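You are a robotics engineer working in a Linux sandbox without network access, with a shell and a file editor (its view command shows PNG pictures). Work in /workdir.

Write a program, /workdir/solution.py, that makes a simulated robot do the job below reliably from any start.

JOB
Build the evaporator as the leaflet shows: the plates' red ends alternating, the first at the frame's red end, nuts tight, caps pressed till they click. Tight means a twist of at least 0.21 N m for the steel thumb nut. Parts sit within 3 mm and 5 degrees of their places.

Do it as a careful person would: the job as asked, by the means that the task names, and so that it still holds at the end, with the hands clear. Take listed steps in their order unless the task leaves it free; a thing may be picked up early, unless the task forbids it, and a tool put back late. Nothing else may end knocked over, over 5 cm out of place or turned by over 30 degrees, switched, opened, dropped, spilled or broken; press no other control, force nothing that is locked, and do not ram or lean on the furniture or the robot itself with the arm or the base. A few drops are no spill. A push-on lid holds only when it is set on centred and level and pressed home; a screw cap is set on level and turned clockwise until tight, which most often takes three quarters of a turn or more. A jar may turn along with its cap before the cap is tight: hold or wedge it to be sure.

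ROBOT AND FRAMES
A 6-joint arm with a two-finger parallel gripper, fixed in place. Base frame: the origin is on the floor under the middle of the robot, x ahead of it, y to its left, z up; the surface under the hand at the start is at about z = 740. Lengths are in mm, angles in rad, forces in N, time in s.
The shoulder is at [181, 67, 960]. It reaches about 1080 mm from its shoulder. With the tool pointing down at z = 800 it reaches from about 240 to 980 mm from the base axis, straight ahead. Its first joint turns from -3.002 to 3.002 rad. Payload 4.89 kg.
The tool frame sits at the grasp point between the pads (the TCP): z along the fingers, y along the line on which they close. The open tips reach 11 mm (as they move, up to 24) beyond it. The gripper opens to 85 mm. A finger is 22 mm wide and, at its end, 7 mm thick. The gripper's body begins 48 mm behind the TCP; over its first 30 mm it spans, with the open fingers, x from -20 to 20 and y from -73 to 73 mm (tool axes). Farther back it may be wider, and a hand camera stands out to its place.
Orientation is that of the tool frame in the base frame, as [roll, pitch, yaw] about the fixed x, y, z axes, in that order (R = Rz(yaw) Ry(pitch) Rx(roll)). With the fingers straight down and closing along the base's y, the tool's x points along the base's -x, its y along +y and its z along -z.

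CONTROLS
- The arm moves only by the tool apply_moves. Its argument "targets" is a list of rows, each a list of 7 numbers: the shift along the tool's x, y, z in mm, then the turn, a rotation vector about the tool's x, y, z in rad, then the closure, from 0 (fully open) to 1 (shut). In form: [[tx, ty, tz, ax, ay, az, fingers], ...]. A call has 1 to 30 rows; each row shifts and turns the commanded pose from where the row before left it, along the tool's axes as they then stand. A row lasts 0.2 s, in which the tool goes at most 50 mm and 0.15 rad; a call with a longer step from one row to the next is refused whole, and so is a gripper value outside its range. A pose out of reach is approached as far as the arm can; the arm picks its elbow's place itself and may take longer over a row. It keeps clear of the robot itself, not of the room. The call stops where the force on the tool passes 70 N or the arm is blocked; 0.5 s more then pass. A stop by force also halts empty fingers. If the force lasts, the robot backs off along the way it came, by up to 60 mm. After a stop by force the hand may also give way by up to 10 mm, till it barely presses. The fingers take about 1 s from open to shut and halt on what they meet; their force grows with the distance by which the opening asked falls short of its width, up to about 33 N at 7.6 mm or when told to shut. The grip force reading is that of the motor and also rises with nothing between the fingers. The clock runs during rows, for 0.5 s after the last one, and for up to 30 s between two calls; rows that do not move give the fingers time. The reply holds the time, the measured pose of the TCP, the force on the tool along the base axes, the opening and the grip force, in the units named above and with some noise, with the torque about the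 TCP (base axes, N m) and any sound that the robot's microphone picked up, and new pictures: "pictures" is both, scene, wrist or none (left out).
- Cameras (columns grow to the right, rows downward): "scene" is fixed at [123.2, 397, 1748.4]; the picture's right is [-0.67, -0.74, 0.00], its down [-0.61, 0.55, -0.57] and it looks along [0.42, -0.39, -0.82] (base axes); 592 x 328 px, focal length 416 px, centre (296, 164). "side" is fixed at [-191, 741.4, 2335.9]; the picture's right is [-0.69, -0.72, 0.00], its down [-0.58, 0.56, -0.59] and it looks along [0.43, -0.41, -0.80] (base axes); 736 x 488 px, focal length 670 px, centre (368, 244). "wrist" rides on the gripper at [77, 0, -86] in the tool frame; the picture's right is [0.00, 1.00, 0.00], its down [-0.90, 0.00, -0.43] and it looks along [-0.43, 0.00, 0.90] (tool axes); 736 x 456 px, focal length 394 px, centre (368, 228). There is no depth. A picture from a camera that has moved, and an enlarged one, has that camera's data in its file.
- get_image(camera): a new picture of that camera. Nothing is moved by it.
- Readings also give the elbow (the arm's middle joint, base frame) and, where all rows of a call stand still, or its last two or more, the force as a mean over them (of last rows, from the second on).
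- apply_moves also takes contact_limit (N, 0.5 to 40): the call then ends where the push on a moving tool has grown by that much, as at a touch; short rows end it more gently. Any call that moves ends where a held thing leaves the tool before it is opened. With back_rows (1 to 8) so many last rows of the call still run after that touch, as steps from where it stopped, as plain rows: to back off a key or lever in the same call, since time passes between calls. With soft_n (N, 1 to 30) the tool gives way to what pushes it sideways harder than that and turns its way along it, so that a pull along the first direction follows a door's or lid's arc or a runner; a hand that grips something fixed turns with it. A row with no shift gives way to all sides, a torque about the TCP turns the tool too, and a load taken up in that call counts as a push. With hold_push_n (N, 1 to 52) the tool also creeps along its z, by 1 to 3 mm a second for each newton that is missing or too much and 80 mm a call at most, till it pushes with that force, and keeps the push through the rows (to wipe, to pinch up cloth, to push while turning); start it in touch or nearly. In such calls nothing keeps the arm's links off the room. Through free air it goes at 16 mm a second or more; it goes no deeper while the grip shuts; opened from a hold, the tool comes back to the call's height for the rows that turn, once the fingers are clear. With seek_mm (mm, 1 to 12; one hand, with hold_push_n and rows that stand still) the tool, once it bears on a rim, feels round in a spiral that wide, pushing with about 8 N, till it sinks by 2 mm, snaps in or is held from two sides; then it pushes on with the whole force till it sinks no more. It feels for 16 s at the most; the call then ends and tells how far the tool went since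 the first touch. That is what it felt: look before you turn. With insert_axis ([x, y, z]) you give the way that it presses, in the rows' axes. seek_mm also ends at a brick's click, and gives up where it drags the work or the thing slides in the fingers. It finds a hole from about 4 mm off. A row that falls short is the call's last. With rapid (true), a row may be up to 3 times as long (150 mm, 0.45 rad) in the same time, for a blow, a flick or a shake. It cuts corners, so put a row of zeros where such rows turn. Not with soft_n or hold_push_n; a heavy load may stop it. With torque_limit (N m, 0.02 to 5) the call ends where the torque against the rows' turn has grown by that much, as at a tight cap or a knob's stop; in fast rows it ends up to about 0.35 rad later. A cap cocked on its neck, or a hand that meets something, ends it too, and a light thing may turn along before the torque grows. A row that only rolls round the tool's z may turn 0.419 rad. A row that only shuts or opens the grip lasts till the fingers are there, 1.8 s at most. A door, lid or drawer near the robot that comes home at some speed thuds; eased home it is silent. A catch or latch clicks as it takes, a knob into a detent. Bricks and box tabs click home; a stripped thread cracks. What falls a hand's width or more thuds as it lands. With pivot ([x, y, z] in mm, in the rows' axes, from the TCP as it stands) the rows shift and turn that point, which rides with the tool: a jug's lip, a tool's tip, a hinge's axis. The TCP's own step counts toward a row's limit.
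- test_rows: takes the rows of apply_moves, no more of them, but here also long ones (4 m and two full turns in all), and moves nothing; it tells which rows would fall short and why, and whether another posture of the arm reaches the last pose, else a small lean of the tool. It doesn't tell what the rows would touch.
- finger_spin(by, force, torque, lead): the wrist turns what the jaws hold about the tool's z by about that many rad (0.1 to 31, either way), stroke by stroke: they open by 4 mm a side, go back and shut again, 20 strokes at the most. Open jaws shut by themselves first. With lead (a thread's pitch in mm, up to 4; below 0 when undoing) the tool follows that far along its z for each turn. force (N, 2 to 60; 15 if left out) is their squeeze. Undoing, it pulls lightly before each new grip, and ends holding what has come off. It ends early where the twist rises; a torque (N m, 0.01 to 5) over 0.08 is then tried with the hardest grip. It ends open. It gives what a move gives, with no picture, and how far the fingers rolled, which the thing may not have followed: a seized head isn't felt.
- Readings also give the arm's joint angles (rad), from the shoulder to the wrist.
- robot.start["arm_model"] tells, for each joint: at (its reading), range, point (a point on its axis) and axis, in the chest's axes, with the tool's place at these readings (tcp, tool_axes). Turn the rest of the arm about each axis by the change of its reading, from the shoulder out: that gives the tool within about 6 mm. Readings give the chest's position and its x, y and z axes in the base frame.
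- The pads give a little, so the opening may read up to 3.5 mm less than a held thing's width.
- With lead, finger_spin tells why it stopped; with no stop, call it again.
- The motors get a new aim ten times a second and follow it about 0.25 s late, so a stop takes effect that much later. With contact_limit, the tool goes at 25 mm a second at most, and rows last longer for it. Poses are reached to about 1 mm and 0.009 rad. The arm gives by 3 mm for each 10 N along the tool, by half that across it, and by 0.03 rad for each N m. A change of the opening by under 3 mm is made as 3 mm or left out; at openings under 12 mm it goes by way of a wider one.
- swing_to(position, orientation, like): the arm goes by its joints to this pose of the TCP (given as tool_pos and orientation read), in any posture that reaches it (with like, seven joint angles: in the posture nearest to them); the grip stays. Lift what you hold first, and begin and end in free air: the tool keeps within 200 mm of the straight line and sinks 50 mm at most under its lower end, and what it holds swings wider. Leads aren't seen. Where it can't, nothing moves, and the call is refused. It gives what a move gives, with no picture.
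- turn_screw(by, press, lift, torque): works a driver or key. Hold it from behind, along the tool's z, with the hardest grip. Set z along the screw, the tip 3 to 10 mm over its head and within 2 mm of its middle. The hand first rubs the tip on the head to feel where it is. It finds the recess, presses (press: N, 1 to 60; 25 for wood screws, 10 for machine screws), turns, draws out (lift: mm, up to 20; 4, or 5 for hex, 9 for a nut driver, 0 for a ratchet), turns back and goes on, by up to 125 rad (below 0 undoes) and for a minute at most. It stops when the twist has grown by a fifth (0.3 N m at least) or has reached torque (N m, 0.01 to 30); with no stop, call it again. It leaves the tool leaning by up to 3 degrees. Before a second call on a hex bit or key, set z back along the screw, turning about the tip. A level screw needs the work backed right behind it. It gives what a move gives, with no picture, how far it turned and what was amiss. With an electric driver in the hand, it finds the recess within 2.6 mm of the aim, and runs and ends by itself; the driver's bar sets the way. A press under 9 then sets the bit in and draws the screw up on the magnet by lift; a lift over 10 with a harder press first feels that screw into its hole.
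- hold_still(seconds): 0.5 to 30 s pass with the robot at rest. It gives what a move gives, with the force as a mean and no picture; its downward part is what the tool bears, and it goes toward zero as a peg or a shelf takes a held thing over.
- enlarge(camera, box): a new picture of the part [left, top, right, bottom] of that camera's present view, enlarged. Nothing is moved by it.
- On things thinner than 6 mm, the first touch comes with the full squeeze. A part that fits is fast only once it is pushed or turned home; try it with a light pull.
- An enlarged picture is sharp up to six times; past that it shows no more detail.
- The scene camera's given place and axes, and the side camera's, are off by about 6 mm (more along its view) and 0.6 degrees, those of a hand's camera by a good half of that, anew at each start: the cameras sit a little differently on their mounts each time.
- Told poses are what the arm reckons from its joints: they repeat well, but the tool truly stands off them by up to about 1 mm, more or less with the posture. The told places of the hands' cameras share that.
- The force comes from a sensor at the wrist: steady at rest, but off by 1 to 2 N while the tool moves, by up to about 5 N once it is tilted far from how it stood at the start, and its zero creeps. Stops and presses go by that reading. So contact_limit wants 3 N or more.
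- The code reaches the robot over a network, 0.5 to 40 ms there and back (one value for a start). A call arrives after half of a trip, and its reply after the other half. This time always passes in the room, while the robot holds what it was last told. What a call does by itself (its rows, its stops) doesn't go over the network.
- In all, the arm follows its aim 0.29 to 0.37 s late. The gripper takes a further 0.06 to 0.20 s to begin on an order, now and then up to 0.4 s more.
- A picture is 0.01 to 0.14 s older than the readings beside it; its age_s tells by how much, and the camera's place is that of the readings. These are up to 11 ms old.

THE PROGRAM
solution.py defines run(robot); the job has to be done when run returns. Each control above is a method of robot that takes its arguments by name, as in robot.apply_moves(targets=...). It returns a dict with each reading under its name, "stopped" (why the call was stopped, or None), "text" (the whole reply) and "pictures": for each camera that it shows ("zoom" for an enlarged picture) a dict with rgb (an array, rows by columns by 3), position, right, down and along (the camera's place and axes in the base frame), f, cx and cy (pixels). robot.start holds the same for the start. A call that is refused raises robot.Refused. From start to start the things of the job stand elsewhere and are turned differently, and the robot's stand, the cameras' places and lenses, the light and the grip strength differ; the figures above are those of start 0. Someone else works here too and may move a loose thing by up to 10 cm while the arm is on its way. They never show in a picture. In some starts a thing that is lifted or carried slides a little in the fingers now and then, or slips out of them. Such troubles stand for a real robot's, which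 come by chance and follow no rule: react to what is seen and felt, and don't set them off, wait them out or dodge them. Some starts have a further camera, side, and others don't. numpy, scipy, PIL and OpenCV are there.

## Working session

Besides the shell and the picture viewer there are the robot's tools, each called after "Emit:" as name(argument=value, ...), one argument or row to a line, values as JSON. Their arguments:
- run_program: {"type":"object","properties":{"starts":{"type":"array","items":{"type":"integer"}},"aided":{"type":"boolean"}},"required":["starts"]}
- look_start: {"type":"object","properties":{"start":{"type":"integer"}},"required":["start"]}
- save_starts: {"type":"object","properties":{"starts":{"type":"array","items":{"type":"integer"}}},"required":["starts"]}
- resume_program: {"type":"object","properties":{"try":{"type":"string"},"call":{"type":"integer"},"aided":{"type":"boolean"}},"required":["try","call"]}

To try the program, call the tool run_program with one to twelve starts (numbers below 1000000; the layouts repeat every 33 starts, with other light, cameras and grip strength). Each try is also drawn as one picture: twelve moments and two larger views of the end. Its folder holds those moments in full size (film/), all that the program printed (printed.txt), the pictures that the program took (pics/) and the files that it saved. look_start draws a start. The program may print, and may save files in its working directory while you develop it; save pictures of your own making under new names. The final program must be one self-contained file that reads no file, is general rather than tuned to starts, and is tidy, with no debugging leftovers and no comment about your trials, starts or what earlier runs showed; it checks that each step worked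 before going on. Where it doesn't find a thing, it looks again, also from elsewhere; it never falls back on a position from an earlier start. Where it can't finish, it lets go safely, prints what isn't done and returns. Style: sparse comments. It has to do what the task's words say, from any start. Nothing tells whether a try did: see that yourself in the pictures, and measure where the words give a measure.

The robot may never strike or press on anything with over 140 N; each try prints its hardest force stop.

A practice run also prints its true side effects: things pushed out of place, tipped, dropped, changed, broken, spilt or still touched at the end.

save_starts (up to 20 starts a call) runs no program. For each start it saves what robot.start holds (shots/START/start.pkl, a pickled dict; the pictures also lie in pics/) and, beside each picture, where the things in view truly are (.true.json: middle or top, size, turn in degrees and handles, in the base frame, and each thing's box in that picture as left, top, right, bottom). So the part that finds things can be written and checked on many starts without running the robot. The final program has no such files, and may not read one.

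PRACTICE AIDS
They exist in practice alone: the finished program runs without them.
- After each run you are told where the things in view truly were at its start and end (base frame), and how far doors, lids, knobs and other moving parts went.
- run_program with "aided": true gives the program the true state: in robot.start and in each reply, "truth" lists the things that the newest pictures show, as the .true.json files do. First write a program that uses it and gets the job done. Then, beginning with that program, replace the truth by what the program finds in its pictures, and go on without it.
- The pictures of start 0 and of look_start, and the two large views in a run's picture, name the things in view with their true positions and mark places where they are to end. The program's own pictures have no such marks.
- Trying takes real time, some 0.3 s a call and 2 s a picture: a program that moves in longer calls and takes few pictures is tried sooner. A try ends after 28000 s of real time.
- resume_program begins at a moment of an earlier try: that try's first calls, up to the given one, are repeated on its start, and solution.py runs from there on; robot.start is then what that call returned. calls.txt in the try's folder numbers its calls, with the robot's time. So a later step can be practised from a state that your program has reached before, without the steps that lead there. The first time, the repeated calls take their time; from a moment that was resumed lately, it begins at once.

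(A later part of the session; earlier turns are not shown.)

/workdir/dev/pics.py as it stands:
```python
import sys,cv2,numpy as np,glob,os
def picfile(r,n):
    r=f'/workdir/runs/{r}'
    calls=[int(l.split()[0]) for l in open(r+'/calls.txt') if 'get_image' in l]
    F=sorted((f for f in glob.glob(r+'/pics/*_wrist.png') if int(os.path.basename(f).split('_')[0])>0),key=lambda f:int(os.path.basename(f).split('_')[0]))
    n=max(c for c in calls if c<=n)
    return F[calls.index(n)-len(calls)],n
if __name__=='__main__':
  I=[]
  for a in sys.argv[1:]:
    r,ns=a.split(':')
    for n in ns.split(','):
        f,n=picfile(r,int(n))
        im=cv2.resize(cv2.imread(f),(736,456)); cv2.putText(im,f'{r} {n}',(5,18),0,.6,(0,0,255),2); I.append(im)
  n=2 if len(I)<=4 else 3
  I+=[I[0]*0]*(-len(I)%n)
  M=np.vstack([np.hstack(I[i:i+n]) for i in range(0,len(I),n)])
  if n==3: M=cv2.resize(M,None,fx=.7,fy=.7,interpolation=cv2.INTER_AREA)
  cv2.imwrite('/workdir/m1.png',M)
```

Emit:
run_program(
  starts=[2,4,12,16],
)

```text
start 2: the program ran to its end; ended at 1185 s after 805 calls; force stops 0; side effects: none; picture: runs/017_start2/film.png
truly, at the start (base frame, mm): evaporator frame middle [455.0, -512.0, 780.0], turned 43.0 degrees; channel plate middle [509.0, -219.0, 756.0], turned -134.0 degrees; channel plate middle [155.0, -599.0, 756.0], turned -131.0 degrees; channel plate middle [568.0, -278.0, 756.0], turned -134.0 degrees; channel plate middle [219.0, -652.0, 756.0], turned -132.0 degrees; channel plate middle [626.0, -337.0, 756.0], turned -134.0 degrees; channel plate middle [283.0, -705.0, 756.0], turned -131.0 degrees; channel plate middle [685.0, -395.0, 756.0], turned -134.0 degrees; channel plate middle [347.0, -758.0, 756.0], turned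 -132.0 degrees; blue pressure plate middle [306.0, -406.0, 756.0], turned -135.0 degrees; steel thumb nut middle [738.0, -135.0, 748.0], turned 167.0 degrees; steel thumb nut middle [721.0, -239.0, 748.0], turned 59.0 degrees; steel thumb nut middle [811.0, -183.0, 748.0], turned 170.0 degrees; steel thumb nut middle [855.0, -366.0, 748.0], turned -107.0 degrees; yellow port cap middle [15.0, -722.0, 749.0], turned -17.0 degrees; yellow port cap middle [83.0, -758.0, 749.0], turned 155.0 degrees
truly, at the end (base frame, mm): evaporator frame middle [454.0, -511.0, 780.0], turned 43.0 degrees; channel plate middle [455.0, -511.0, 766.0], turned 43.0 degrees; channel plate middle [455.0, -511.0, 773.0], turned 43.0 degrees; channel plate middle [454.0, -511.0, 769.0], turned -137.0 degrees; channel plate middle [454.0, -511.0, 781.0], turned 43.0 degrees; channel plate middle [455.0, -511.0, 777.0], turned -137.0 degrees; channel plate middle [454.0, -511.0, 789.0], turned 43.0 degrees; channel plate middle [455.0, -511.0, 785.0], turned -137.0 degrees; channel plate middle [455.0, -511.0, 793.0], turned -137.0 degrees; blue pressure plate middle [455.0, -511.0, 811.0], turned -136.0 degrees; steel thumb nut middle [447.0, -455.0, 808.0], turned 111.0 degrees; steel thumb nut middle [462.0, -567.0, 808.0], turned 23.0 degrees; steel thumb nut middle [510.0, -522.0, 808.0], turned 64.0 degrees; steel thumb nut middle [399.0, -500.0, 808.0], turned -136.0 degrees; yellow port cap middle [515.0, -473.0, 820.0], turned 26.0 degrees; yellow port cap middle [496.0, -453.0, 820.0], turned -153.0 degrees
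The evaporator is built.
805 miss nut@231 search nut@231+4 seek@797

start 4: the program ran to its end; ended at 1198 s after 792 calls; force stops 0; side effects: none; picture: runs/017_start4/film.png
truly, at the start (base frame, mm): evaporator frame middle [474.0, -464.0, 780.0], turned -139.0 degrees; channel plate middle [510.0, -134.0, 756.0], turned -133.0 degrees; channel plate middle [146.0, -484.0, 756.0], turned -138.0 degrees; channel plate middle [569.0, -193.0, 756.0], turned -134.0 degrees; channel plate middle [202.0, -544.0, 756.0], turned -139.0 degrees; channel plate middle [628.0, -251.0, 756.0], turned -133.0 degrees; channel plate middle [259.0, -605.0, 756.0], turned -138.0 degrees; channel plate middle [687.0, -309.0, 756.0], turned -134.0 degrees; channel plate middle [316.0, -666.0, 756.0], turned -139.0 degrees; blue pressure plate middle [374.0, -352.0, 756.0], turned 41.0 degrees; steel thumb nut middle [678.0, -48.0, 748.0], turned -47.0 degrees; steel thumb nut middle [762.0, -184.0, 748.0], turned -34.0 degrees; steel thumb nut middle [826.0, -246.0, 748.0], turned 108.0 degrees; steel thumb nut middle [935.0, -224.0, 748.0], turned -34.0 degrees; yellow port cap middle [140.0, -672.0, 749.0], turned -49.0 degrees; yellow port cap middle [111.0, -780.0, 749.0], turned -66.0 degrees
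truly, at the end (base frame, mm): evaporator frame middle [474.0, -464.0, 780.0], turned -139.0 degrees; channel plate middle [473.0, -464.0, 766.0], turned -139.0 degrees; channel plate middle [473.0, -465.0, 769.0], turned 41.0 degrees; channel plate middle [473.0, -465.0, 773.0], turned -139.0 degrees; channel plate middle [473.0, -465.0, 777.0], turned 41.0 degrees; channel plate middle [473.0, -464.0, 780.0], turned -139.0 degrees; channel plate middle [473.0, -464.0, 784.0], turned 41.0 degrees; channel plate middle [474.0, -464.0, 788.0], turned -139.0 degrees; channel plate middle [474.0, -465.0, 792.0], turned 41.0 degrees; blue pressure plate middle [473.0, -465.0, 810.0], turned 41.0 degrees; steel thumb nut middle [468.0, -408.0, 808.0], turned -86.0 degrees; steel thumb nut middle [479.0, -521.0, 808.0], turned -73.0 degrees; steel thumb nut middle [419.0, -451.0, 808.0], turned -62.0 degrees; steel thumb nut middle [529.0, -477.0, 808.0], turned -164.0 degrees; yellow port cap middle [412.0, -500.0, 820.0], turned -18.0 degrees; yellow port cap middle [516.0, -410.0, 820.0], turned -5.0 degrees
The evaporator is built.
792 seek@300 seek@719

start 12: the program ran to its end; ended at 1695 s after 1127 calls; force stops 0; side effects: none; picture: runs/017_start12/film.png
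truly, at the start (base frame, mm): evaporator frame middle [593.0, -582.0, 780.0], turned -133.0 degrees; channel plate middle [663.0, -319.0, 756.0], turned -130.0 degrees; channel plate middle [272.0, -674.0, 756.0], turned -125.0 degrees; channel plate middle [725.0, -374.0, 756.0], turned -131.0 degrees; channel plate middle [341.0, -720.0, 756.0], turned -126.0 degrees; channel plate middle [787.0, -429.0, 756.0], turned -130.0 degrees; channel plate middle [410.0, -766.0, 756.0], turned -125.0 degrees; channel plate middle [849.0, -484.0, 756.0], turned -131.0 degrees; channel plate middle [479.0, -812.0, 756.0], turned -126.0 degrees; blue pressure plate middle [482.0, -494.0, 756.0], turned -137.0 degrees; steel thumb nut middle [905.0, -268.0, 748.0], turned 80.0 degrees; steel thumb nut middle [815.0, -142.0, 748.0], turned 41.0 degrees; steel thumb nut middle [862.0, -304.0, 748.0], turned 77.0 degrees; steel thumb nut middle [1026.0, -415.0, 748.0], turned -51.0 degrees; yellow port cap middle [177.0, -864.0, 749.0], turned 44.0 degrees; yellow port cap middle [330.0, -875.0, 749.0], turned -148.0 degrees
truly, at the end (base frame, mm): evaporator frame middle [593.0, -582.0, 780.0], turned -133.0 degrees; channel plate middle [592.0, -582.0, 766.0], turned -133.0 degrees; channel plate middle [592.0, -582.0, 769.0], turned 47.0 degrees; channel plate middle [593.0, -582.0, 773.0], turned -133.0 degrees; channel plate middle [592.0, -582.0, 777.0], turned 47.0 degrees; channel plate middle [593.0, -581.0, 785.0], turned 46.0 degrees; channel plate middle [592.0, -582.0, 781.0], turned -133.0 degrees; channel plate middle [592.0, -582.0, 792.0], turned 47.0 degrees; channel plate middle [592.0, -581.0, 789.0], turned -133.0 degrees; blue pressure plate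 middle [593.0, -581.0, 810.0], turned -134.0 degrees; steel thumb nut middle [603.0, -637.0, 808.0], turned 46.0 degrees; steel thumb nut middle [582.0, -526.0, 808.0], turned 10.0 degrees; steel thumb nut middle [536.0, -574.0, 808.0], turned 108.0 degrees; steel thumb nut middle [649.0, -589.0, 808.0], turned -154.0 degrees; yellow port cap middle [177.0, -864.0, 749.0], turned 44.0 degrees; yellow port cap middle [330.0, -875.0, 749.0], turned -148.0 degrees
Stopped: the nuts do not come tight. Not done: tightening the nuts, cap 1, cap 2, cap 3, cap 4.
1127 aims2@138 miss nut@290 slip nut@303 search nut@305+2 seek@394

start 16: the program ran to its end; ended at 1352 s after 824 calls; force stops 0; side effects: none; picture: runs/017_start16/film.png
truly, at the start (base frame, mm): evaporator frame middle [627.0, -544.0, 780.0], turned -130.0 degrees; channel plate middle [651.0, -219.0, 756.0], turned -133.0 degrees; channel plate middle [284.0, -615.0, 756.0], turned -128.0 degrees; channel plate middle [709.0, -278.0, 756.0], turned -134.0 degrees; channel plate middle [350.0, -666.0, 756.0], turned -129.0 degrees; channel plate middle [768.0, -336.0, 756.0], turned -133.0 degrees; channel plate middle [416.0, -716.0, 756.0], turned -128.0 degrees; channel plate middle [827.0, -395.0, 756.0], turned -134.0 degrees; channel plate middle [482.0, -766.0, 756.0], turned -129.0 degrees; blue pressure plate middle [485.0, -454.0, 756.0], turned -141.0 degrees; steel thumb nut middle [826.0, -184.0, 748.0], turned -92.0 degrees; steel thumb nut middle [883.0, -127.0, 748.0], turned -8.0 degrees; steel thumb nut middle [901.0, -242.0, 748.0], turned -37.0 degrees; steel thumb nut middle [955.0, -201.0, 748.0], turned -110.0 degrees; yellow port cap middle [213.0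, -909.0, 749.0], turned 144.0 degrees; yellow port cap middle [273.0, -899.0, 749.0], turned 144.0 degrees
truly, at the end (base frame, mm): evaporator frame middle [627.0, -544.0, 780.0], turned -130.0 degrees; channel plate middle [628.0, -544.0, 766.0], turned -130.0 degrees; channel plate middle [627.0, -545.0, 769.0], turned 50.0 degrees; channel plate middle [628.0, -544.0, 773.0], turned -130.0 degrees; channel plate middle [626.0, -544.0, 777.0], turned 50.0 degrees; channel plate middle [627.0, -544.0, 781.0], turned -130.0 degrees; channel plate middle [627.0, -544.0, 785.0], turned 50.0 degrees; channel plate middle [627.0, -545.0, 789.0], turned -130.0 degrees; channel plate middle [627.0, -544.0, 793.0], turned 50.0 degrees; blue pressure plate middle [626.0, -544.0, 811.0], turned -130.0 degrees; steel thumb nut middle [613.0, -489.0, 808.0], turned -122.0 degrees; steel thumb nut middle [641.0, -599.0, 808.0], turned -55.0 degrees; steel thumb nut middle [570.0, -540.0, 808.0], turned -67.0 degrees; steel thumb nut middle [683.0, -548.0, 808.0], turned -140.0 degrees; yellow port cap middle [213.0, -909.0, 749.0], turned 144.0 degrees; yellow port cap middle [273.0, -899.0, 749.0], turned 144.0 degrees
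Stopped: the cap does not go onto its place. Not done: cap 2, cap 3, cap 4.
824 seek@314 seek@776 seek@784 seek@791 seek@798 seek@806 seek@816
```

```bash
cd /workdir; for s in 2 4 16; do awk '/STEP tight/{f=1} /STEP cap 1/{f=0} f' runs/017_start$s/log.txt | grep -E "stroke" | cut -c1-200; echo; done; awk '/STEP tight/{f=1} f' runs/017_start12/log.txt | grep -E "stroke" | cut -c1-230 | head -40
```

```text
[509 761.6s]    stroke [0.0, 0.0] to 1.90 [0.02] F 1.3
[518 778.7s]    stroke [0.0, 0.0] to 1.90 [0.04] F 0.1
[529 799.9s]    stroke [0.0, 0.0] to 1.89 [-0.02] F 1.5
[541 820.1s]    stroke [0.0, 0.0] to 1.90 [0.04] F 0.4
[550 837.3s]    stroke [0.0, 0.0] to 1.90 [0.1] F 1.3
[559 855.2s]    stroke [0.0, 0.0] to 1.89 [0.07] F 1.2
[568 874.4s]    stroke [0.0, 0.0] to 1.90 [-0.01] F 1.2
[577 891.7s]    stroke [0.0, 0.0] to 1.90 [0.09] F 2.3
[600 920.1s]    stroke [0.0, 0.36] to 1.74 [-0.11, 0.17, 0.16, 0.12, 0.16, 0.16, 0.17, 0.17, 0.18, 0.18, 0.2, 0.18, 0.2, 0.21, 0.35] F 2.3
[630 955.0s]    stroke [0.0, 0.3] to 1.98 [-0.13, 0.15, 0.13, 0.14, 0.15, 0.17, 0.16, 0.19, 0.17, 0.18, 0.18, 0.21, 0.2, 0.18, 0.18, 0.22, 0.11, 0.25, 0.22, 0.23, 0.26] F 2.5
[640 973.6s]    stroke [0.0, 0.0] to 1.90 [0.11] F 1.9
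[650 991.7s]    stroke [0.0, 0.35] to 1.94 [-0.14, 0.36] F 1.3
[664 1011.9s]    stroke [0.36, 0.36] to -1.42 [0.11, 0.04, 0.35] F 1.5
[675 1024.8s]    stroke [0.42, 0.42] to -1.74 [0.35] F 1.2
[691 1041.3s]    stroke [0.33, 0.38] to -0.88 [-0.18, 0.27, 0.28, 0.28, 0.29, 0.3, 0.34] F 1.9
[704 1056.4s]    stroke [0.35, 0.35] to -1.26 [0.28, 0.15, -0.03, 0.44] F 1.8

[493 761.6s]    stroke [0.0, 0.0] to 1.90 [0.05] F 0.9
[503 780.6s]    stroke [0.0, 0.0] to 1.90 [0.05] F 2.8
[512 798.1s]    stroke [0.0, 0.0] to 1.90 [0.05] F 0.9
[522 817.4s]    stroke [0.0, 0.0] to 1.90 [0.04] F 0.7
[534 838.3s]    stroke [0.0, 0.0] to 1.90 [0.11] F 3.9
[545 858.3s]    stroke [0.0, 0.0] to 1.90 [0.14] F 3.0
[554 875.7s]    stroke [0.0, 0.0] to 1.90 [0.07] F 0.9
[564 894.9s]    stroke [0.0, 0.0] to 1.89 [0.08] F 0.8
[586 924.4s]    stroke [0.0, 0.66] to 1.84 [-0.1, 0.17, 0.16, 0.17, 0.2, 0.2, 0.17, 0.22, 0.21, 0.22, 0.23, 0.24, 0.23, 0.67] F 1.7
[614 957.6s]    stroke [0.15, 0.4] to 1.66 [-0.09, 0.18, 0.17, 0.19, 0.17, 0.13, 0.17, 0.21, 0.23, 0.19, 0.22, 0.24, 0.24, 0.24, 0.22, 0.27, 0.26, 0.27, 0.28, 0.43] F 4.2
[626 978.5s]    stroke [0.0, 0.0] to 1.90 [0.1] F 3.7
[637 998.6s]    stroke [0.0, 0.22] to 2.06 [-0.15, 0.27, 0.22] F 1.4
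[650 1019.2s]    stroke [0.38, 0.38] to -1.74 [0.39] F 1.3
[660 1031.4s]    stroke [0.54, 0.54] to -1.58 [0.15, 0.56] F 3.3
[682 1054.2s]    stroke [0.28, 0.35] to 0.19 [-0.13, 0.27, 0.27, 0.24, 0.31, 0.31, 0.3, 0.33, 0.33, 0.32, 0.35, 0.35, 0.37, 0.38] F 4.3
[701 1077.8s]    stroke [0.3, 0.34] to -0.62 [0.23, 0.27, 0.28, 0.28, 0.3, 0.31, 0.31, 0.32] F 4.2

[498 780.1s]    stroke [0.0, 0.0] to 1.90 [-0.02] F 0.4
[507 797.7s]    stroke [0.0, 0.0] to 1.91 [0.02] F 2.0
[518 817.7s]    stroke [0.0, 0.0] to 1.90 [0.03] F 0.8
[527 835.7s]    stroke [0.0, 0.0] to 1.90 [0.04] F 0.3
[536 853.7s]    stroke [0.0, 0.0] to 1.90 [0.1] F 4.8
[546 876.0s]    stroke [0.0, 0.0] to 1.89 [0.03] F 0.7
[555 893.4s]    stroke [0.0, 0.0] to 1.90 [0.07] F 0.6
[564 913.2s]    stroke [0.0, 0.0] to 1.89 [0.06] F 0.9
[589 944.1s]    stroke [0.0, 0.44] to 1.89 [-0.13, 0.15, 0.15, 0.14, 0.18, 0.18, 0.18, 0.17, 0.21, 0.19, 0.19, 0.18, 0.25, 0.22, 0.22, 0.25, 0.42] F 1.3
[618 978.0s]    stroke [0.18, 0.34] to 1.84 [-0.09, 0.16, 0.16, 0.15, 0.15, 0.19, 0.2, 0.19, 0.22, 0.21, 0.21, 0.23, 0.24, 0.25, 0.25, 0.25, 0.26, 0.28, 0.26, 0.28, 0.32] F 3.6
[630 998.7s]    stroke [0.0, 0.06] to 2.01 [-0.03, 0.07, 0.03] F 3.2
[645 1023.0s]    stroke [0.0, 0.18] to 1.98 [-0.09, 0.15, 0.2] F 2.8
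[655 1040.7s]    stroke [0.46, 0.46] to -1.76 [0.47] F 3.8
[664 1051.9s]    stroke [0.47, 0.47] to -1.74 [0.51] F 3.3
[677 1066.7s]    stroke [0.14, 0.48] to -1.03 [0.05, 0.09, 0.13, 0.08, 0.47] F 1.7
[693 1086.1s]    stroke [0.48, 0.48] to -1.42 [0.1, 0.26, 0.47] F 1.7
[703 1099.2s]    stroke [0.49, 0.49] to -1.75 [0.48] F 3.9
[712 1110.6s]    stroke [0.51, 0.51] to -1.74 [0.51] F 0.5
[723 1123.8s]    stroke [0.54, 0.54] to -1.58 [0.14, 0.52] F 0.4
[735 1138.3s]    stroke [0.48, 0.48] to -1.42 [0.14, 0.29, 0.48] F 0.6

[520 796.4s]    stroke [0.0, 0.0] to 1.91 [0.02] F 5.9
[529 814.2s]    stroke [0.0, 0.0] to 1.90 [0.02] F 3.5
[538 831.9s]    stroke [0.0, 0.0] to 1.90 [-0.01] F 2.6
[548 851.2s]    stroke [0.0, 0.0] to 1.90 [0.01] F 3.8
[557 869.0s]    stroke [0.0, 0.0] to 1.90 [0.06] F 3.7
[566 886.9s]    stroke [0.0, 0.0] to 1.90 [0.08] F 0.6
[576 905.8s]    stroke [0.0, 0.0] to 1.90 [0.01] F 2.8
[590 929.2s]    stroke [0.0, 0.0] to 1.90 [0.02] F 1.1
[612 959.5s]    stroke [0.0, 0.53] to 2.06 [-0.07, 0.14, 0.15, 0.1, 0.15, 0.14, 0.14, 0.16, 0.17, 0.14, 0.18, 0.26, 0.1, 0.52] F 1.3
[640 995.0s]    stroke [0.0, 0.3] to 1.94 [-0.15, 0.14, 0.14, 0.15, 0.12, 0.13, 0.16, 0.15, 0.18, 0.19, 0.19, 0.2, 0.2, 0.21, 0.21, 0.16, 0.28] F 7.0
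[649 1013.2s]    stroke [0.0, 0.0] to 1.90 [-0.01] F 2.0
[658 1031.5s]    stroke [0.0, 0.0] to 1.89 [0.08] F 0.9
[667 1047.6s]    stroke [0.4, 0.4] to -1.74 [0.37] F 1.4
[676 1059.0s]    stroke [0.64, 0.64] to -1.75 [0.59] F 0.4
[686 1073.5s]    stroke [0.0, 0.0] to 1.91 [-0.03] F 4.5
[714 1109.4s]    stroke [0.2, 0.48] to 1.23 [-0.12, 0.14, 0.19, 0.21, 0.23, 0.11, 0.24, 0.25, 0.24, 0.22, 0.23, 0.24, 0.28, 0.28, 0.24, 0.24, 0.26, 0.3, 0.47] F 2.3
[726 1127.7s]    stroke [0.4, 0.4] to -1.74 [0.38] F 0.4
[735 1138.8s]    stroke [0.6, 0.6] to -1.74 [0.58] F 0.5
[748 1156.4s]    stroke [0.0, 0.0] to 1.90 [0.0] F 2.1
[760 1175.5s]    stroke [0.48, 0.48] to -1.26 [0.34, 0.2, 0.17, 0.49] F 1.0
[769 1187.2s]    stroke [0.38, 0.38] to -1.74 [0.37] F 0.5
[778 1198.4s]    stroke [0.61, 0.61] to -1.74 [0.57] F 0.4
[787 1211.5s]    stroke [0.0, 0.0] to 1.90 [-0.02] F 3.3
[796 1227.7s]    stroke [0.34, 0.34] to -1.74 [0.34] F 0.8
[806 1240.2s]    stroke [0.4, 0.4] to -1.74 [0.38] F 0.4
[815 1251.7s]    stroke [0.62, 0.62] to -1.74 [0.58] F 0.9
[825 1266.0s]    stroke [0.0, 0.0] to 1.90 [-0.01] F 2.0
[836 1284.3s]    stroke [0.34, 0.34] to -1.74 [0.33] F 0.9
[845 1295.9s]    stroke [0.41, 0.41] to -1.74 [0.39] F 0.9
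[854 1307.0s]    stroke [0.61, 0.61] to -1.74 [0.57] F 0.6
[865 1322.8s]    stroke [0.0, 0.0] to 1.90 [-0.01] F 4.7
[878 1343.6s]    stroke [0.35, 0.35] to -1.73 [0.35] F 1.0
[887 1355.0s]    stroke [0.43, 0.43] to -1.74 [0.37] F 0.8
[898 1368.7s]    stroke [0.61, 0.61] to -1.74 [0.57] F 0.7
[908 1383.0s]    stroke [0.0, 0.0] to 1.90 [-0.03] F 2.5
[917 1399.2s]    stroke [0.36, 0.36] to -1.74 [0.34] F 0.6
[926 1410.3s]    stroke [0.39, 0.39] to -1.74 [0.38] F 0.3
[938 1425.0s]    stroke [0.59, 0.59] to -1.74 [0.57] F 0.8
[948 1439.5s]    stroke [0.0, 0.0] to 1.90 [-0.02] F 1.7
[962 1462.6s]    stroke [0.48, 0.48] to -1.26 [0.29, 0.17, 0.18, 0.48] F 3.2
```

```bash
cd /workdir && awk '/STEP cap 1/{f=1} f' runs/017_start16/log.txt | cut -c1-210 | head -60
```

```text
[736 1139.5s] STEP cap 1
[736 1139.5s]  take cap [ 288.9 -851.7  740. ] y0.0 tilt0.0
[746 1151.4s]    held True share 1.00 n 24 firm 7 z 739.7 moved [0.3, -0.38, 0.0] [0. 0. 0.] gap 21.3
[747 1153.4s]  take -> True share 1.00 n 24 firm 7 z 739.7 gap 21.3 lean 0.00 roll -0.02
[749 1156.2s]    held True share 0.96 n 23 firm 6 z 849.6 moved [-0.05, 0.01, -0.02] [-0. -0. -0.] gap 21.3
[749 1156.2s]    frame True share 1.00 n 99 firm 42 z 795.4 off [-1.07, 0.76, -0.6] moved [0.0, 0.0] -0.0
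[749 1156.2s]    post share 1.00 n 32 firm 15 z 740.0 off [-1.11, 0.57, 0.0]
[755 1164.3s]    ! {'contact_limit': 5} [570.7, -588.3, 844.7] F [-0.1, -0.1, 1.5] gap 21.3 stopped in row 8: the force on the tool changed by as much a {}
[755 1164.3s]  placed: over by [0.4 0.4 1.6] F [-0.1 -0.1  1.5]
[756 1167.3s]    ! {'contact_limit': 17} [571.0, -588.5, 843.6] F [0.3, -0.7, 0.9] gap 21.3 stopped in row 12: the force on the tool changed by as much  {'heard': 'snap'}
[759 1170.1s]    frame True share 0.93 n 90 firm 30 z 794.8 off [-1.12, 0.76, -1.17] moved [0.0, 0.0] -0.0
[759 1170.1s]  seated True share 1.00 n 48 firm 19 z 810.5 [ 0.2 -1.4 -0. ] r[0. 0. 0.]
[759 1170.1s]  sounds ['snap']
[759 1170.1s] STEP cap 2
[759 1170.1s]  take cap [ 355.8 -849.8  740. ] y-0.0 tilt0.0
[770 1182.2s]    held True share 1.00 n 24 firm 7 z 739.7 moved [0.14, 0.09, -0.0] [-0.  0.  0.] gap 21.3
[771 1184.2s]  take -> True share 1.00 n 24 firm 7 z 739.7 gap 21.3 lean 0.00 roll 0.05
[773 1186.7s]    held False share 0.00 n 0 firm 0 z 848.6 moved [0.0, 0.0, 0.0] [0. 0. 0.] gap 19.4
[773 1186.7s]    frame True share 1.00 n 78 firm 33 z 795.7 off [-1.19, 0.72, -0.32] moved [0.0, 0.0] -0.0
[773 1186.7s]    post share 1.00 n 32 firm 15 z 740.0 off [-1.12, 0.45, 0.0]
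[776 1191.3s]    ! {'contact_limit': 5} [590.9, -606.2, 849.4] F [-0.3, -0.3, 1.2] gap 19.4 stopped in row 7: the force on the tool changed by as much a {}
[780 1211.2s]    held False share 0.00 n 0 firm 0 z 848.9 moved [0.0, 0.0, 0.0] [0. 0. 0.] gap 19.4
[780 1211.2s]    frame True share 1.00 n 77 firm 32 z 795.8 off [-1.14, 0.53, -0.23] moved [0.0, 0.0] -0.0
[780 1211.2s]    post share 1.00 n 32 firm 15 z 740.0 off [-1.0, 0.26, 0.0]
[784 1217.0s]    ! {'contact_limit': 5} [591.3, -605.6, 849.4] F [0.1, -0.1, 1.3] gap 19.4 stopped in row 7: the force on the tool changed by as much a {}
[788 1236.8s]    held False share 0.00 n 0 firm 0 z 847.5 moved [0.0, 0.0, 0.0] [0. 0. 0.] gap 18.6
[788 1236.8s]    frame True share 0.99 n 79 firm 33 z 795.7 off [-1.01, 0.88, -0.3] moved [0.0, 0.0] -0.0
[788 1236.8s]    post share 1.00 n 32 firm 15 z 740.0 off [-0.9, 0.59, 0.0]
[791 1241.6s]    ! {'contact_limit': 5} [591.1, -606.0, 849.5] F [0.2, -0.1, 1.1] gap 18.6 stopped in row 8: the force on the tool changed by as much a {}
[795 1261.5s]    held False share 0.00 n 0 firm 0 z 848.9 moved [0.0, 0.0, 0.0] [0. 0. 0.] gap 18.6
[795 1261.5s]    frame True share 1.00 n 76 firm 32 z 795.9 off [-0.77, 0.4, -0.15] moved [0.0, 0.0] -0.0
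[795 1261.5s]    post share 1.00 n 32 firm 15 z 740.0 off [-0.67, 0.15, 0.0]
[798 1266.2s]    ! {'contact_limit': 5} [591.3, -606.1, 849.4] F [0.1, -0.2, 0.9] gap 18.6 stopped in row 8: the force on the tool changed by as much a {}
[802 1286.1s]    held False share 0.00 n 0 firm 0 z 847.2 moved [0.0, 0.0, 0.0] [0. 0. 0.] gap 18.6
[802 1286.1s]    frame True share 0.99 n 79 firm 33 z 795.7 off [-0.85, 0.7, -0.3] moved [0.0, 0.0] -0.0
[802 1286.1s]    post share 1.00 n 32 firm 15 z 740.0 off [-0.72, 0.4, 0.0]
[806 1291.9s]    ! {'contact_limit': 5} [591.0, -606.4, 849.4] F [-0.1, -0.2, 1.2] gap 18.2 stopped in row 7: the force on the tool changed by as much a {}
[810 1311.8s]    held False share 0.00 n 0 firm 0 z 848.0 moved [0.0, 0.0, 0.0] [0. 0. 0.] gap 18.2
[810 1311.8s]    frame True share 1.00 n 78 firm 33 z 795.7 off [-1.0, 0.92, -0.31] moved [0.0, 0.0] -0.0
[810 1311.8s]    post share 1.00 n 32 firm 15 z 740.0 off [-0.86, 0.61, 0.0]
[816 1319.8s]    ! {'contact_limit': 5} [591.3, -605.3, 849.5] F [-0.1, 0.3, 0.9] gap 18.2 stopped in row 8: the force on the tool changed by as much a {}
[818 1338.3s]  sounds []
[824 1351.9s] END
```

```bash
cd /workdir && python dev/pics.py 017_start16:749,759,770,773,780,795 017_start12:576,750,786; awk '/STEP tight/{f=1} f' runs/017_start12/log.txt | grep -E "over" | cut -c1-130 | head -24;  awk '/STEP nut 1/{f=1} /STEP tight/{f=0} f' runs/017_start12/log.txt | grep -vE "frame|take " | cut -c1-150
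```

```text
[515 788.3s]    over (-33, -46) share 0.97 n 60 firm 25 z 802.0 off [0.47, -0.17, 0.0]
[525 807.4s]    over (33, 46) share 0.86 n 54 firm 23 z 802.0 off [0.21, -0.09, 0.0]
[534 825.1s]    over (33, -46) share 0.87 n 55 firm 22 z 802.0 off [-1.15, -0.91, 0.0]
[543 843.3s]    over (-33, 46) share 1.00 n 63 firm 26 z 802.0 off [0.3, -0.17, 0.0]
[553 862.4s]    over (-33, -46) share 0.97 n 60 firm 24 z 802.0 off [0.21, -0.26, 0.0]
[562 879.9s]    over (33, 46) share 0.84 n 52 firm 21 z 802.0 off [-0.03, -0.29, 0.0]
[571 897.9s]    over (33, -46) share 0.86 n 54 firm 21 z 802.0 off [-0.99, -1.0, -0.0]
[581 917.1s]    over (-33, 46) share 0.97 n 61 firm 24 z 802.0 off [0.02, -0.17, 0.0]
[595 940.4s]    over (-33, -46) share 0.94 n 59 firm 23 z 802.0 off [0.08, -0.33, 0.0]
[617 970.8s]    over (33, 46) share 0.98 n 63 firm 26 z 802.0 off [0.12, -0.3, 0.0]
[645 1006.2s]    over (33, -46) share 0.86 n 54 firm 21 z 802.0 off [-0.92, -1.12, 0.0]
[654 1024.6s]    over (-33, 46) share 0.95 n 60 firm 24 z 802.0 off [-0.08, -0.64, 0.0]
[663 1042.6s]    over (-33, -46) share 0.90 n 57 firm 23 z 802.0 off [0.1, -0.34, 0.0]
[672 1054.0s]    over (33, 46) share 0.87 n 55 firm 25 z 802.0 off [-0.25, -0.55, 0.0]
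[681 1065.4s]    over (33, -46) share 0.81 n 52 firm 20 z 802.0 off [-1.13, -1.21, 0.0]
[691 1084.8s]    over (-33, 46) share 0.98 n 62 firm 26 z 802.0 off [-0.13, -0.59, 0.0]
[719 1119.5s]    over (-33, -46) share 0.90 n 56 firm 23 z 802.0 off [-0.03, -0.74, 0.0]
[731 1133.8s]    over (33, 46) share 0.90 n 57 firm 25 z 802.0 off [-0.05, -0.58, 0.0]
[740 1145.2s]    over (33, -46) share 0.89 n 57 firm 22 z 802.0 off [-0.99, -0.85, -0.0]
[753 1167.8s]    over (-33, 46) share 0.98 n 63 firm 26 z 802.0 off [-0.06, -0.91, 0.0]
[765 1182.2s]    over (-33, -46) share 0.90 n 57 firm 22 z 802.0 off [0.03, -0.48, 0.0]
[774 1193.4s]    over (33, 46) share 0.89 n 56 firm 25 z 802.0 off [-0.17, -0.87, 0.0]
[783 1204.7s]    over (33, -46) share 0.89 n 56 firm 21 z 802.0 off [-1.17, -1.17, 0.0]
[792 1222.9s]    over (-33, 46) share 0.95 n 60 firm 24 z 802.0 off [-0.08, -0.51, 0.0]
[222 311.9s] STEP nut 1
[233 325.2s]    held True share 1.00 n 35 firm 11 z 740.2 moved [-0.12, 0.67, 0.0] [-0. -0. -0.] gap 27.5
[236 330.5s]    held True share 1.00 n 36 firm 12 z 845.8 moved [-0.04, -0.14, -3.57] [ 0. -0. -0.] gap 27.5
[236 330.5s]    post share 1.00 n 22 firm 10 z 740.0 off [-0.37, -0.09, 0.0]
[239 335.5s]    ! {'contact_limit': 5} [581.6, -527.2, 838.1] F [-0.2, -1.0, 0.4] gap 27.3 stopped in row 7: the force on the tool changed by as much 
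[239 335.5s]  placed: over by [ 0.  -0.4  0.2] F [-0.2 -1.   0.4]
[245 345.5s]    over (-33, -46) share 1.00 n 62 firm 26 z 808.0 off [0.15, -0.33, -0.0]
[251 354.8s]    stroke [0.0, 0.0] to 1.90 [0.01] F 3.7
[258 366.3s]    stroke [0.0, 0.0] to 1.90 [0.02] F 0.8
[265 378.2s]    stroke [0.0, 0.0] to 1.90 [0.01] F 0.6
[270 387.6s]    stroke [0.0, 0.0] to 1.90 [0.02] F 3.4
[276 398.2s]    stroke [0.0, 0.0] to 1.89 [0.01] F 3.9
[281 407.6s]    stroke [0.0, 0.0] to 1.90 [0.03] F 3.8
[287 418.1s]    stroke [0.0, 0.0] to 1.90 [0.02] F 0.3
[288 419.4s] STEP nut 2
[302 435.8s]    held True share 1.00 n 34 firm 11 z 740.1 moved [-0.14, -0.43, 0.0] [-0. -0. -0.] gap 27.5
[303 437.4s]    ! {} [861.7, -305.6, 861.3] F [0.0, 0.2, -0.4] gap 0.0 stopped in row 5: the held thing left the tool; the commande {}
[303 437.4s] SLIPPED nut gap 0.0 [ 861.7 -305.6  861.3]
[307 441.5s] SEARCHED nut 2 ['[1027.1 -416.2  740. ] y0.0 tilt0.0', '[ 905.8 -269.4  740. ] y-0.0 tilt0.0', '[ 810.1 -273.8  740. ] y0.0 tilt0.0']
[321 456.4s]    held True share 1.00 n 34 firm 11 z 740.1 moved [0.2, 0.36, 0.0] [-0. -0.  0.] gap 26.9
[324 461.8s]    held True share 0.97 n 33 firm 11 z 850.8 moved [-0.01, 0.01, 0.07] [-0. -0. -0.] gap 26.9
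[324 461.8s]    post share 1.00 n 22 firm 10 z 740.0 off [-0.68, -0.37, -0.0]
[328 467.8s]    ! {'contact_limit': 5} [603.1, -638.5, 834.5] F [-0.2, -0.5, 0.2] gap 26.9 stopped in row 7: the force on the tool changed by as much 
[328 467.8s]  placed: over by [ 0.6 -0.2  0.1] F [-0.2 -0.5  0.2]
[334 477.9s]    over (33, 46) share 0.97 n 61 firm 26 z 808.0 off [-0.1, -0.07, 0.0]
[338 484.7s]    stroke [0.0, 0.0] to 1.90 [0.03] F 3.7
[344 495.3s]    stroke [0.0, 0.0] to 1.91 [0.03] F 3.1
[349 504.8s]    stroke [0.0, 0.0] to 1.90 [0.03] F 3.9
[354 514.1s]    stroke [0.0, 0.0] to 1.91 [0.03] F 2.5
[359 523.5s]    stroke [0.0, 0.0] to 1.90 [0.03] F 0.4
[365 533.9s]    stroke [0.0, 0.0] to 1.90 [0.02] F 3.3
[371 544.5s]    stroke [0.0, 0.0] to 1.90 [0.02] F 3.9
[372 545.8s] STEP nut 3
[388 565.0s]    held True share 0.60 n 21 firm 7 z 740.3 moved [-0.35, -0.17, -0.0] [0. 0. 0.] gap 27.5
[391 570.0s]    held True share 0.66 n 23 firm 8 z 850.3 moved [-0.03, -0.04, 0.02] [ 0. -0.  0.] gap 27.5
[391 570.0s]    post share 0.91 n 20 firm 10 z 740.0 off [-0.71, -0.16, 0.0]
[394 574.2s]    ! {'contact_limit': 5} [536.3, -575.3, 845.1] F [-0.2, 0.2, -0.6] gap 27.5 stopped in row 4: the force on the tool changed by as much 
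[395 581.1s]    ! {'hold_push_n': 8, 'seek_mm': 4} [535.1, -574.4, 827.1] F [0.7, -0.6, 1.9] gap 27.5 stopped in row 2: it sank and bears again, or is
[395 581.1s]  placed: over by [-0.7  0.9 -6. ] F [-0.8  1.   6. ]
[401 590.9s]    over (33, -46) share 0.63 n 40 firm 18 z 808.0 off [-2.14, -1.66, 0.0]
[407 600.2s]    stroke [0.0, 0.0] to 1.90 [0.01] F 10.4
[412 610.3s]    stroke [0.0, 0.0] to 1.90 [0.0] F 10.4
[417 620.2s]    stroke [0.0, 0.0] to 1.91 [-0.01] F 7.6
[422 630.3s]    stroke [0.0, 0.0] to 1.91 [-0.02] F 7.9
[427 640.4s]    stroke [0.0, 0.0] to 1.91 [-0.01] F 5.5
[432 650.7s]    stroke [0.0, 0.0] to 1.91 [-0.01] F 7.5
[437 660.5s]    stroke [0.0, 0.0] to 1.91 [0.01] F 7.1
[438 661.8s] STEP nut 4
[449 674.7s]    held True share 1.00 n 54 firm 19 z 739.9 moved [-0.08, -0.21, 0.0] [ 0. -0.  0.] gap 27.3
[452 679.9s]    held True share 1.00 n 54 firm 19 z 850.9 moved [-0.14, 0.06, 0.74] [-0. -0.  0.] gap 27.3
[452 679.9s]    post share 1.00 n 21 firm 9 z 740.0 off [-0.44, 0.08, -0.0]
[455 684.8s]    ! {'contact_limit': 5} [644.2, -596.8, 835.5] F [0.2, 1.5, 2.5] gap 27.3 stopped in row 7: the force on the tool changed by as much a 
[455 684.8s]  placed: over by [ 0.5 -0.2  0.4] F [0.2 1.5 2.5]
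[461 696.7s]    over (-33, 46) share 1.00 n 62 firm 26 z 808.0 off [0.13, -0.14, 0.0]
[466 704.6s]    stroke [0.0, 0.0] to 1.90 [0.01] F 0.4
[473 716.5s]    stroke [0.0, 0.0] to 1.90 [0.02] F 2.8
[479 727.1s]    stroke [0.0, 0.0] to 1.90 [0.01] F 0.9
[488 740.8s]    stroke [0.0, 0.0] to 1.90 [0.02] F 3.2
[496 753.7s]    stroke [0.0, 0.0] to 1.90 [0.02] F 3.7
[505 767.6s]    stroke [0.0, 0.0] to 1.90 [0.01] F 3.5
[510 777.1s]    stroke [0.0, 0.0] to 1.90 [0.04] F 2.8
```

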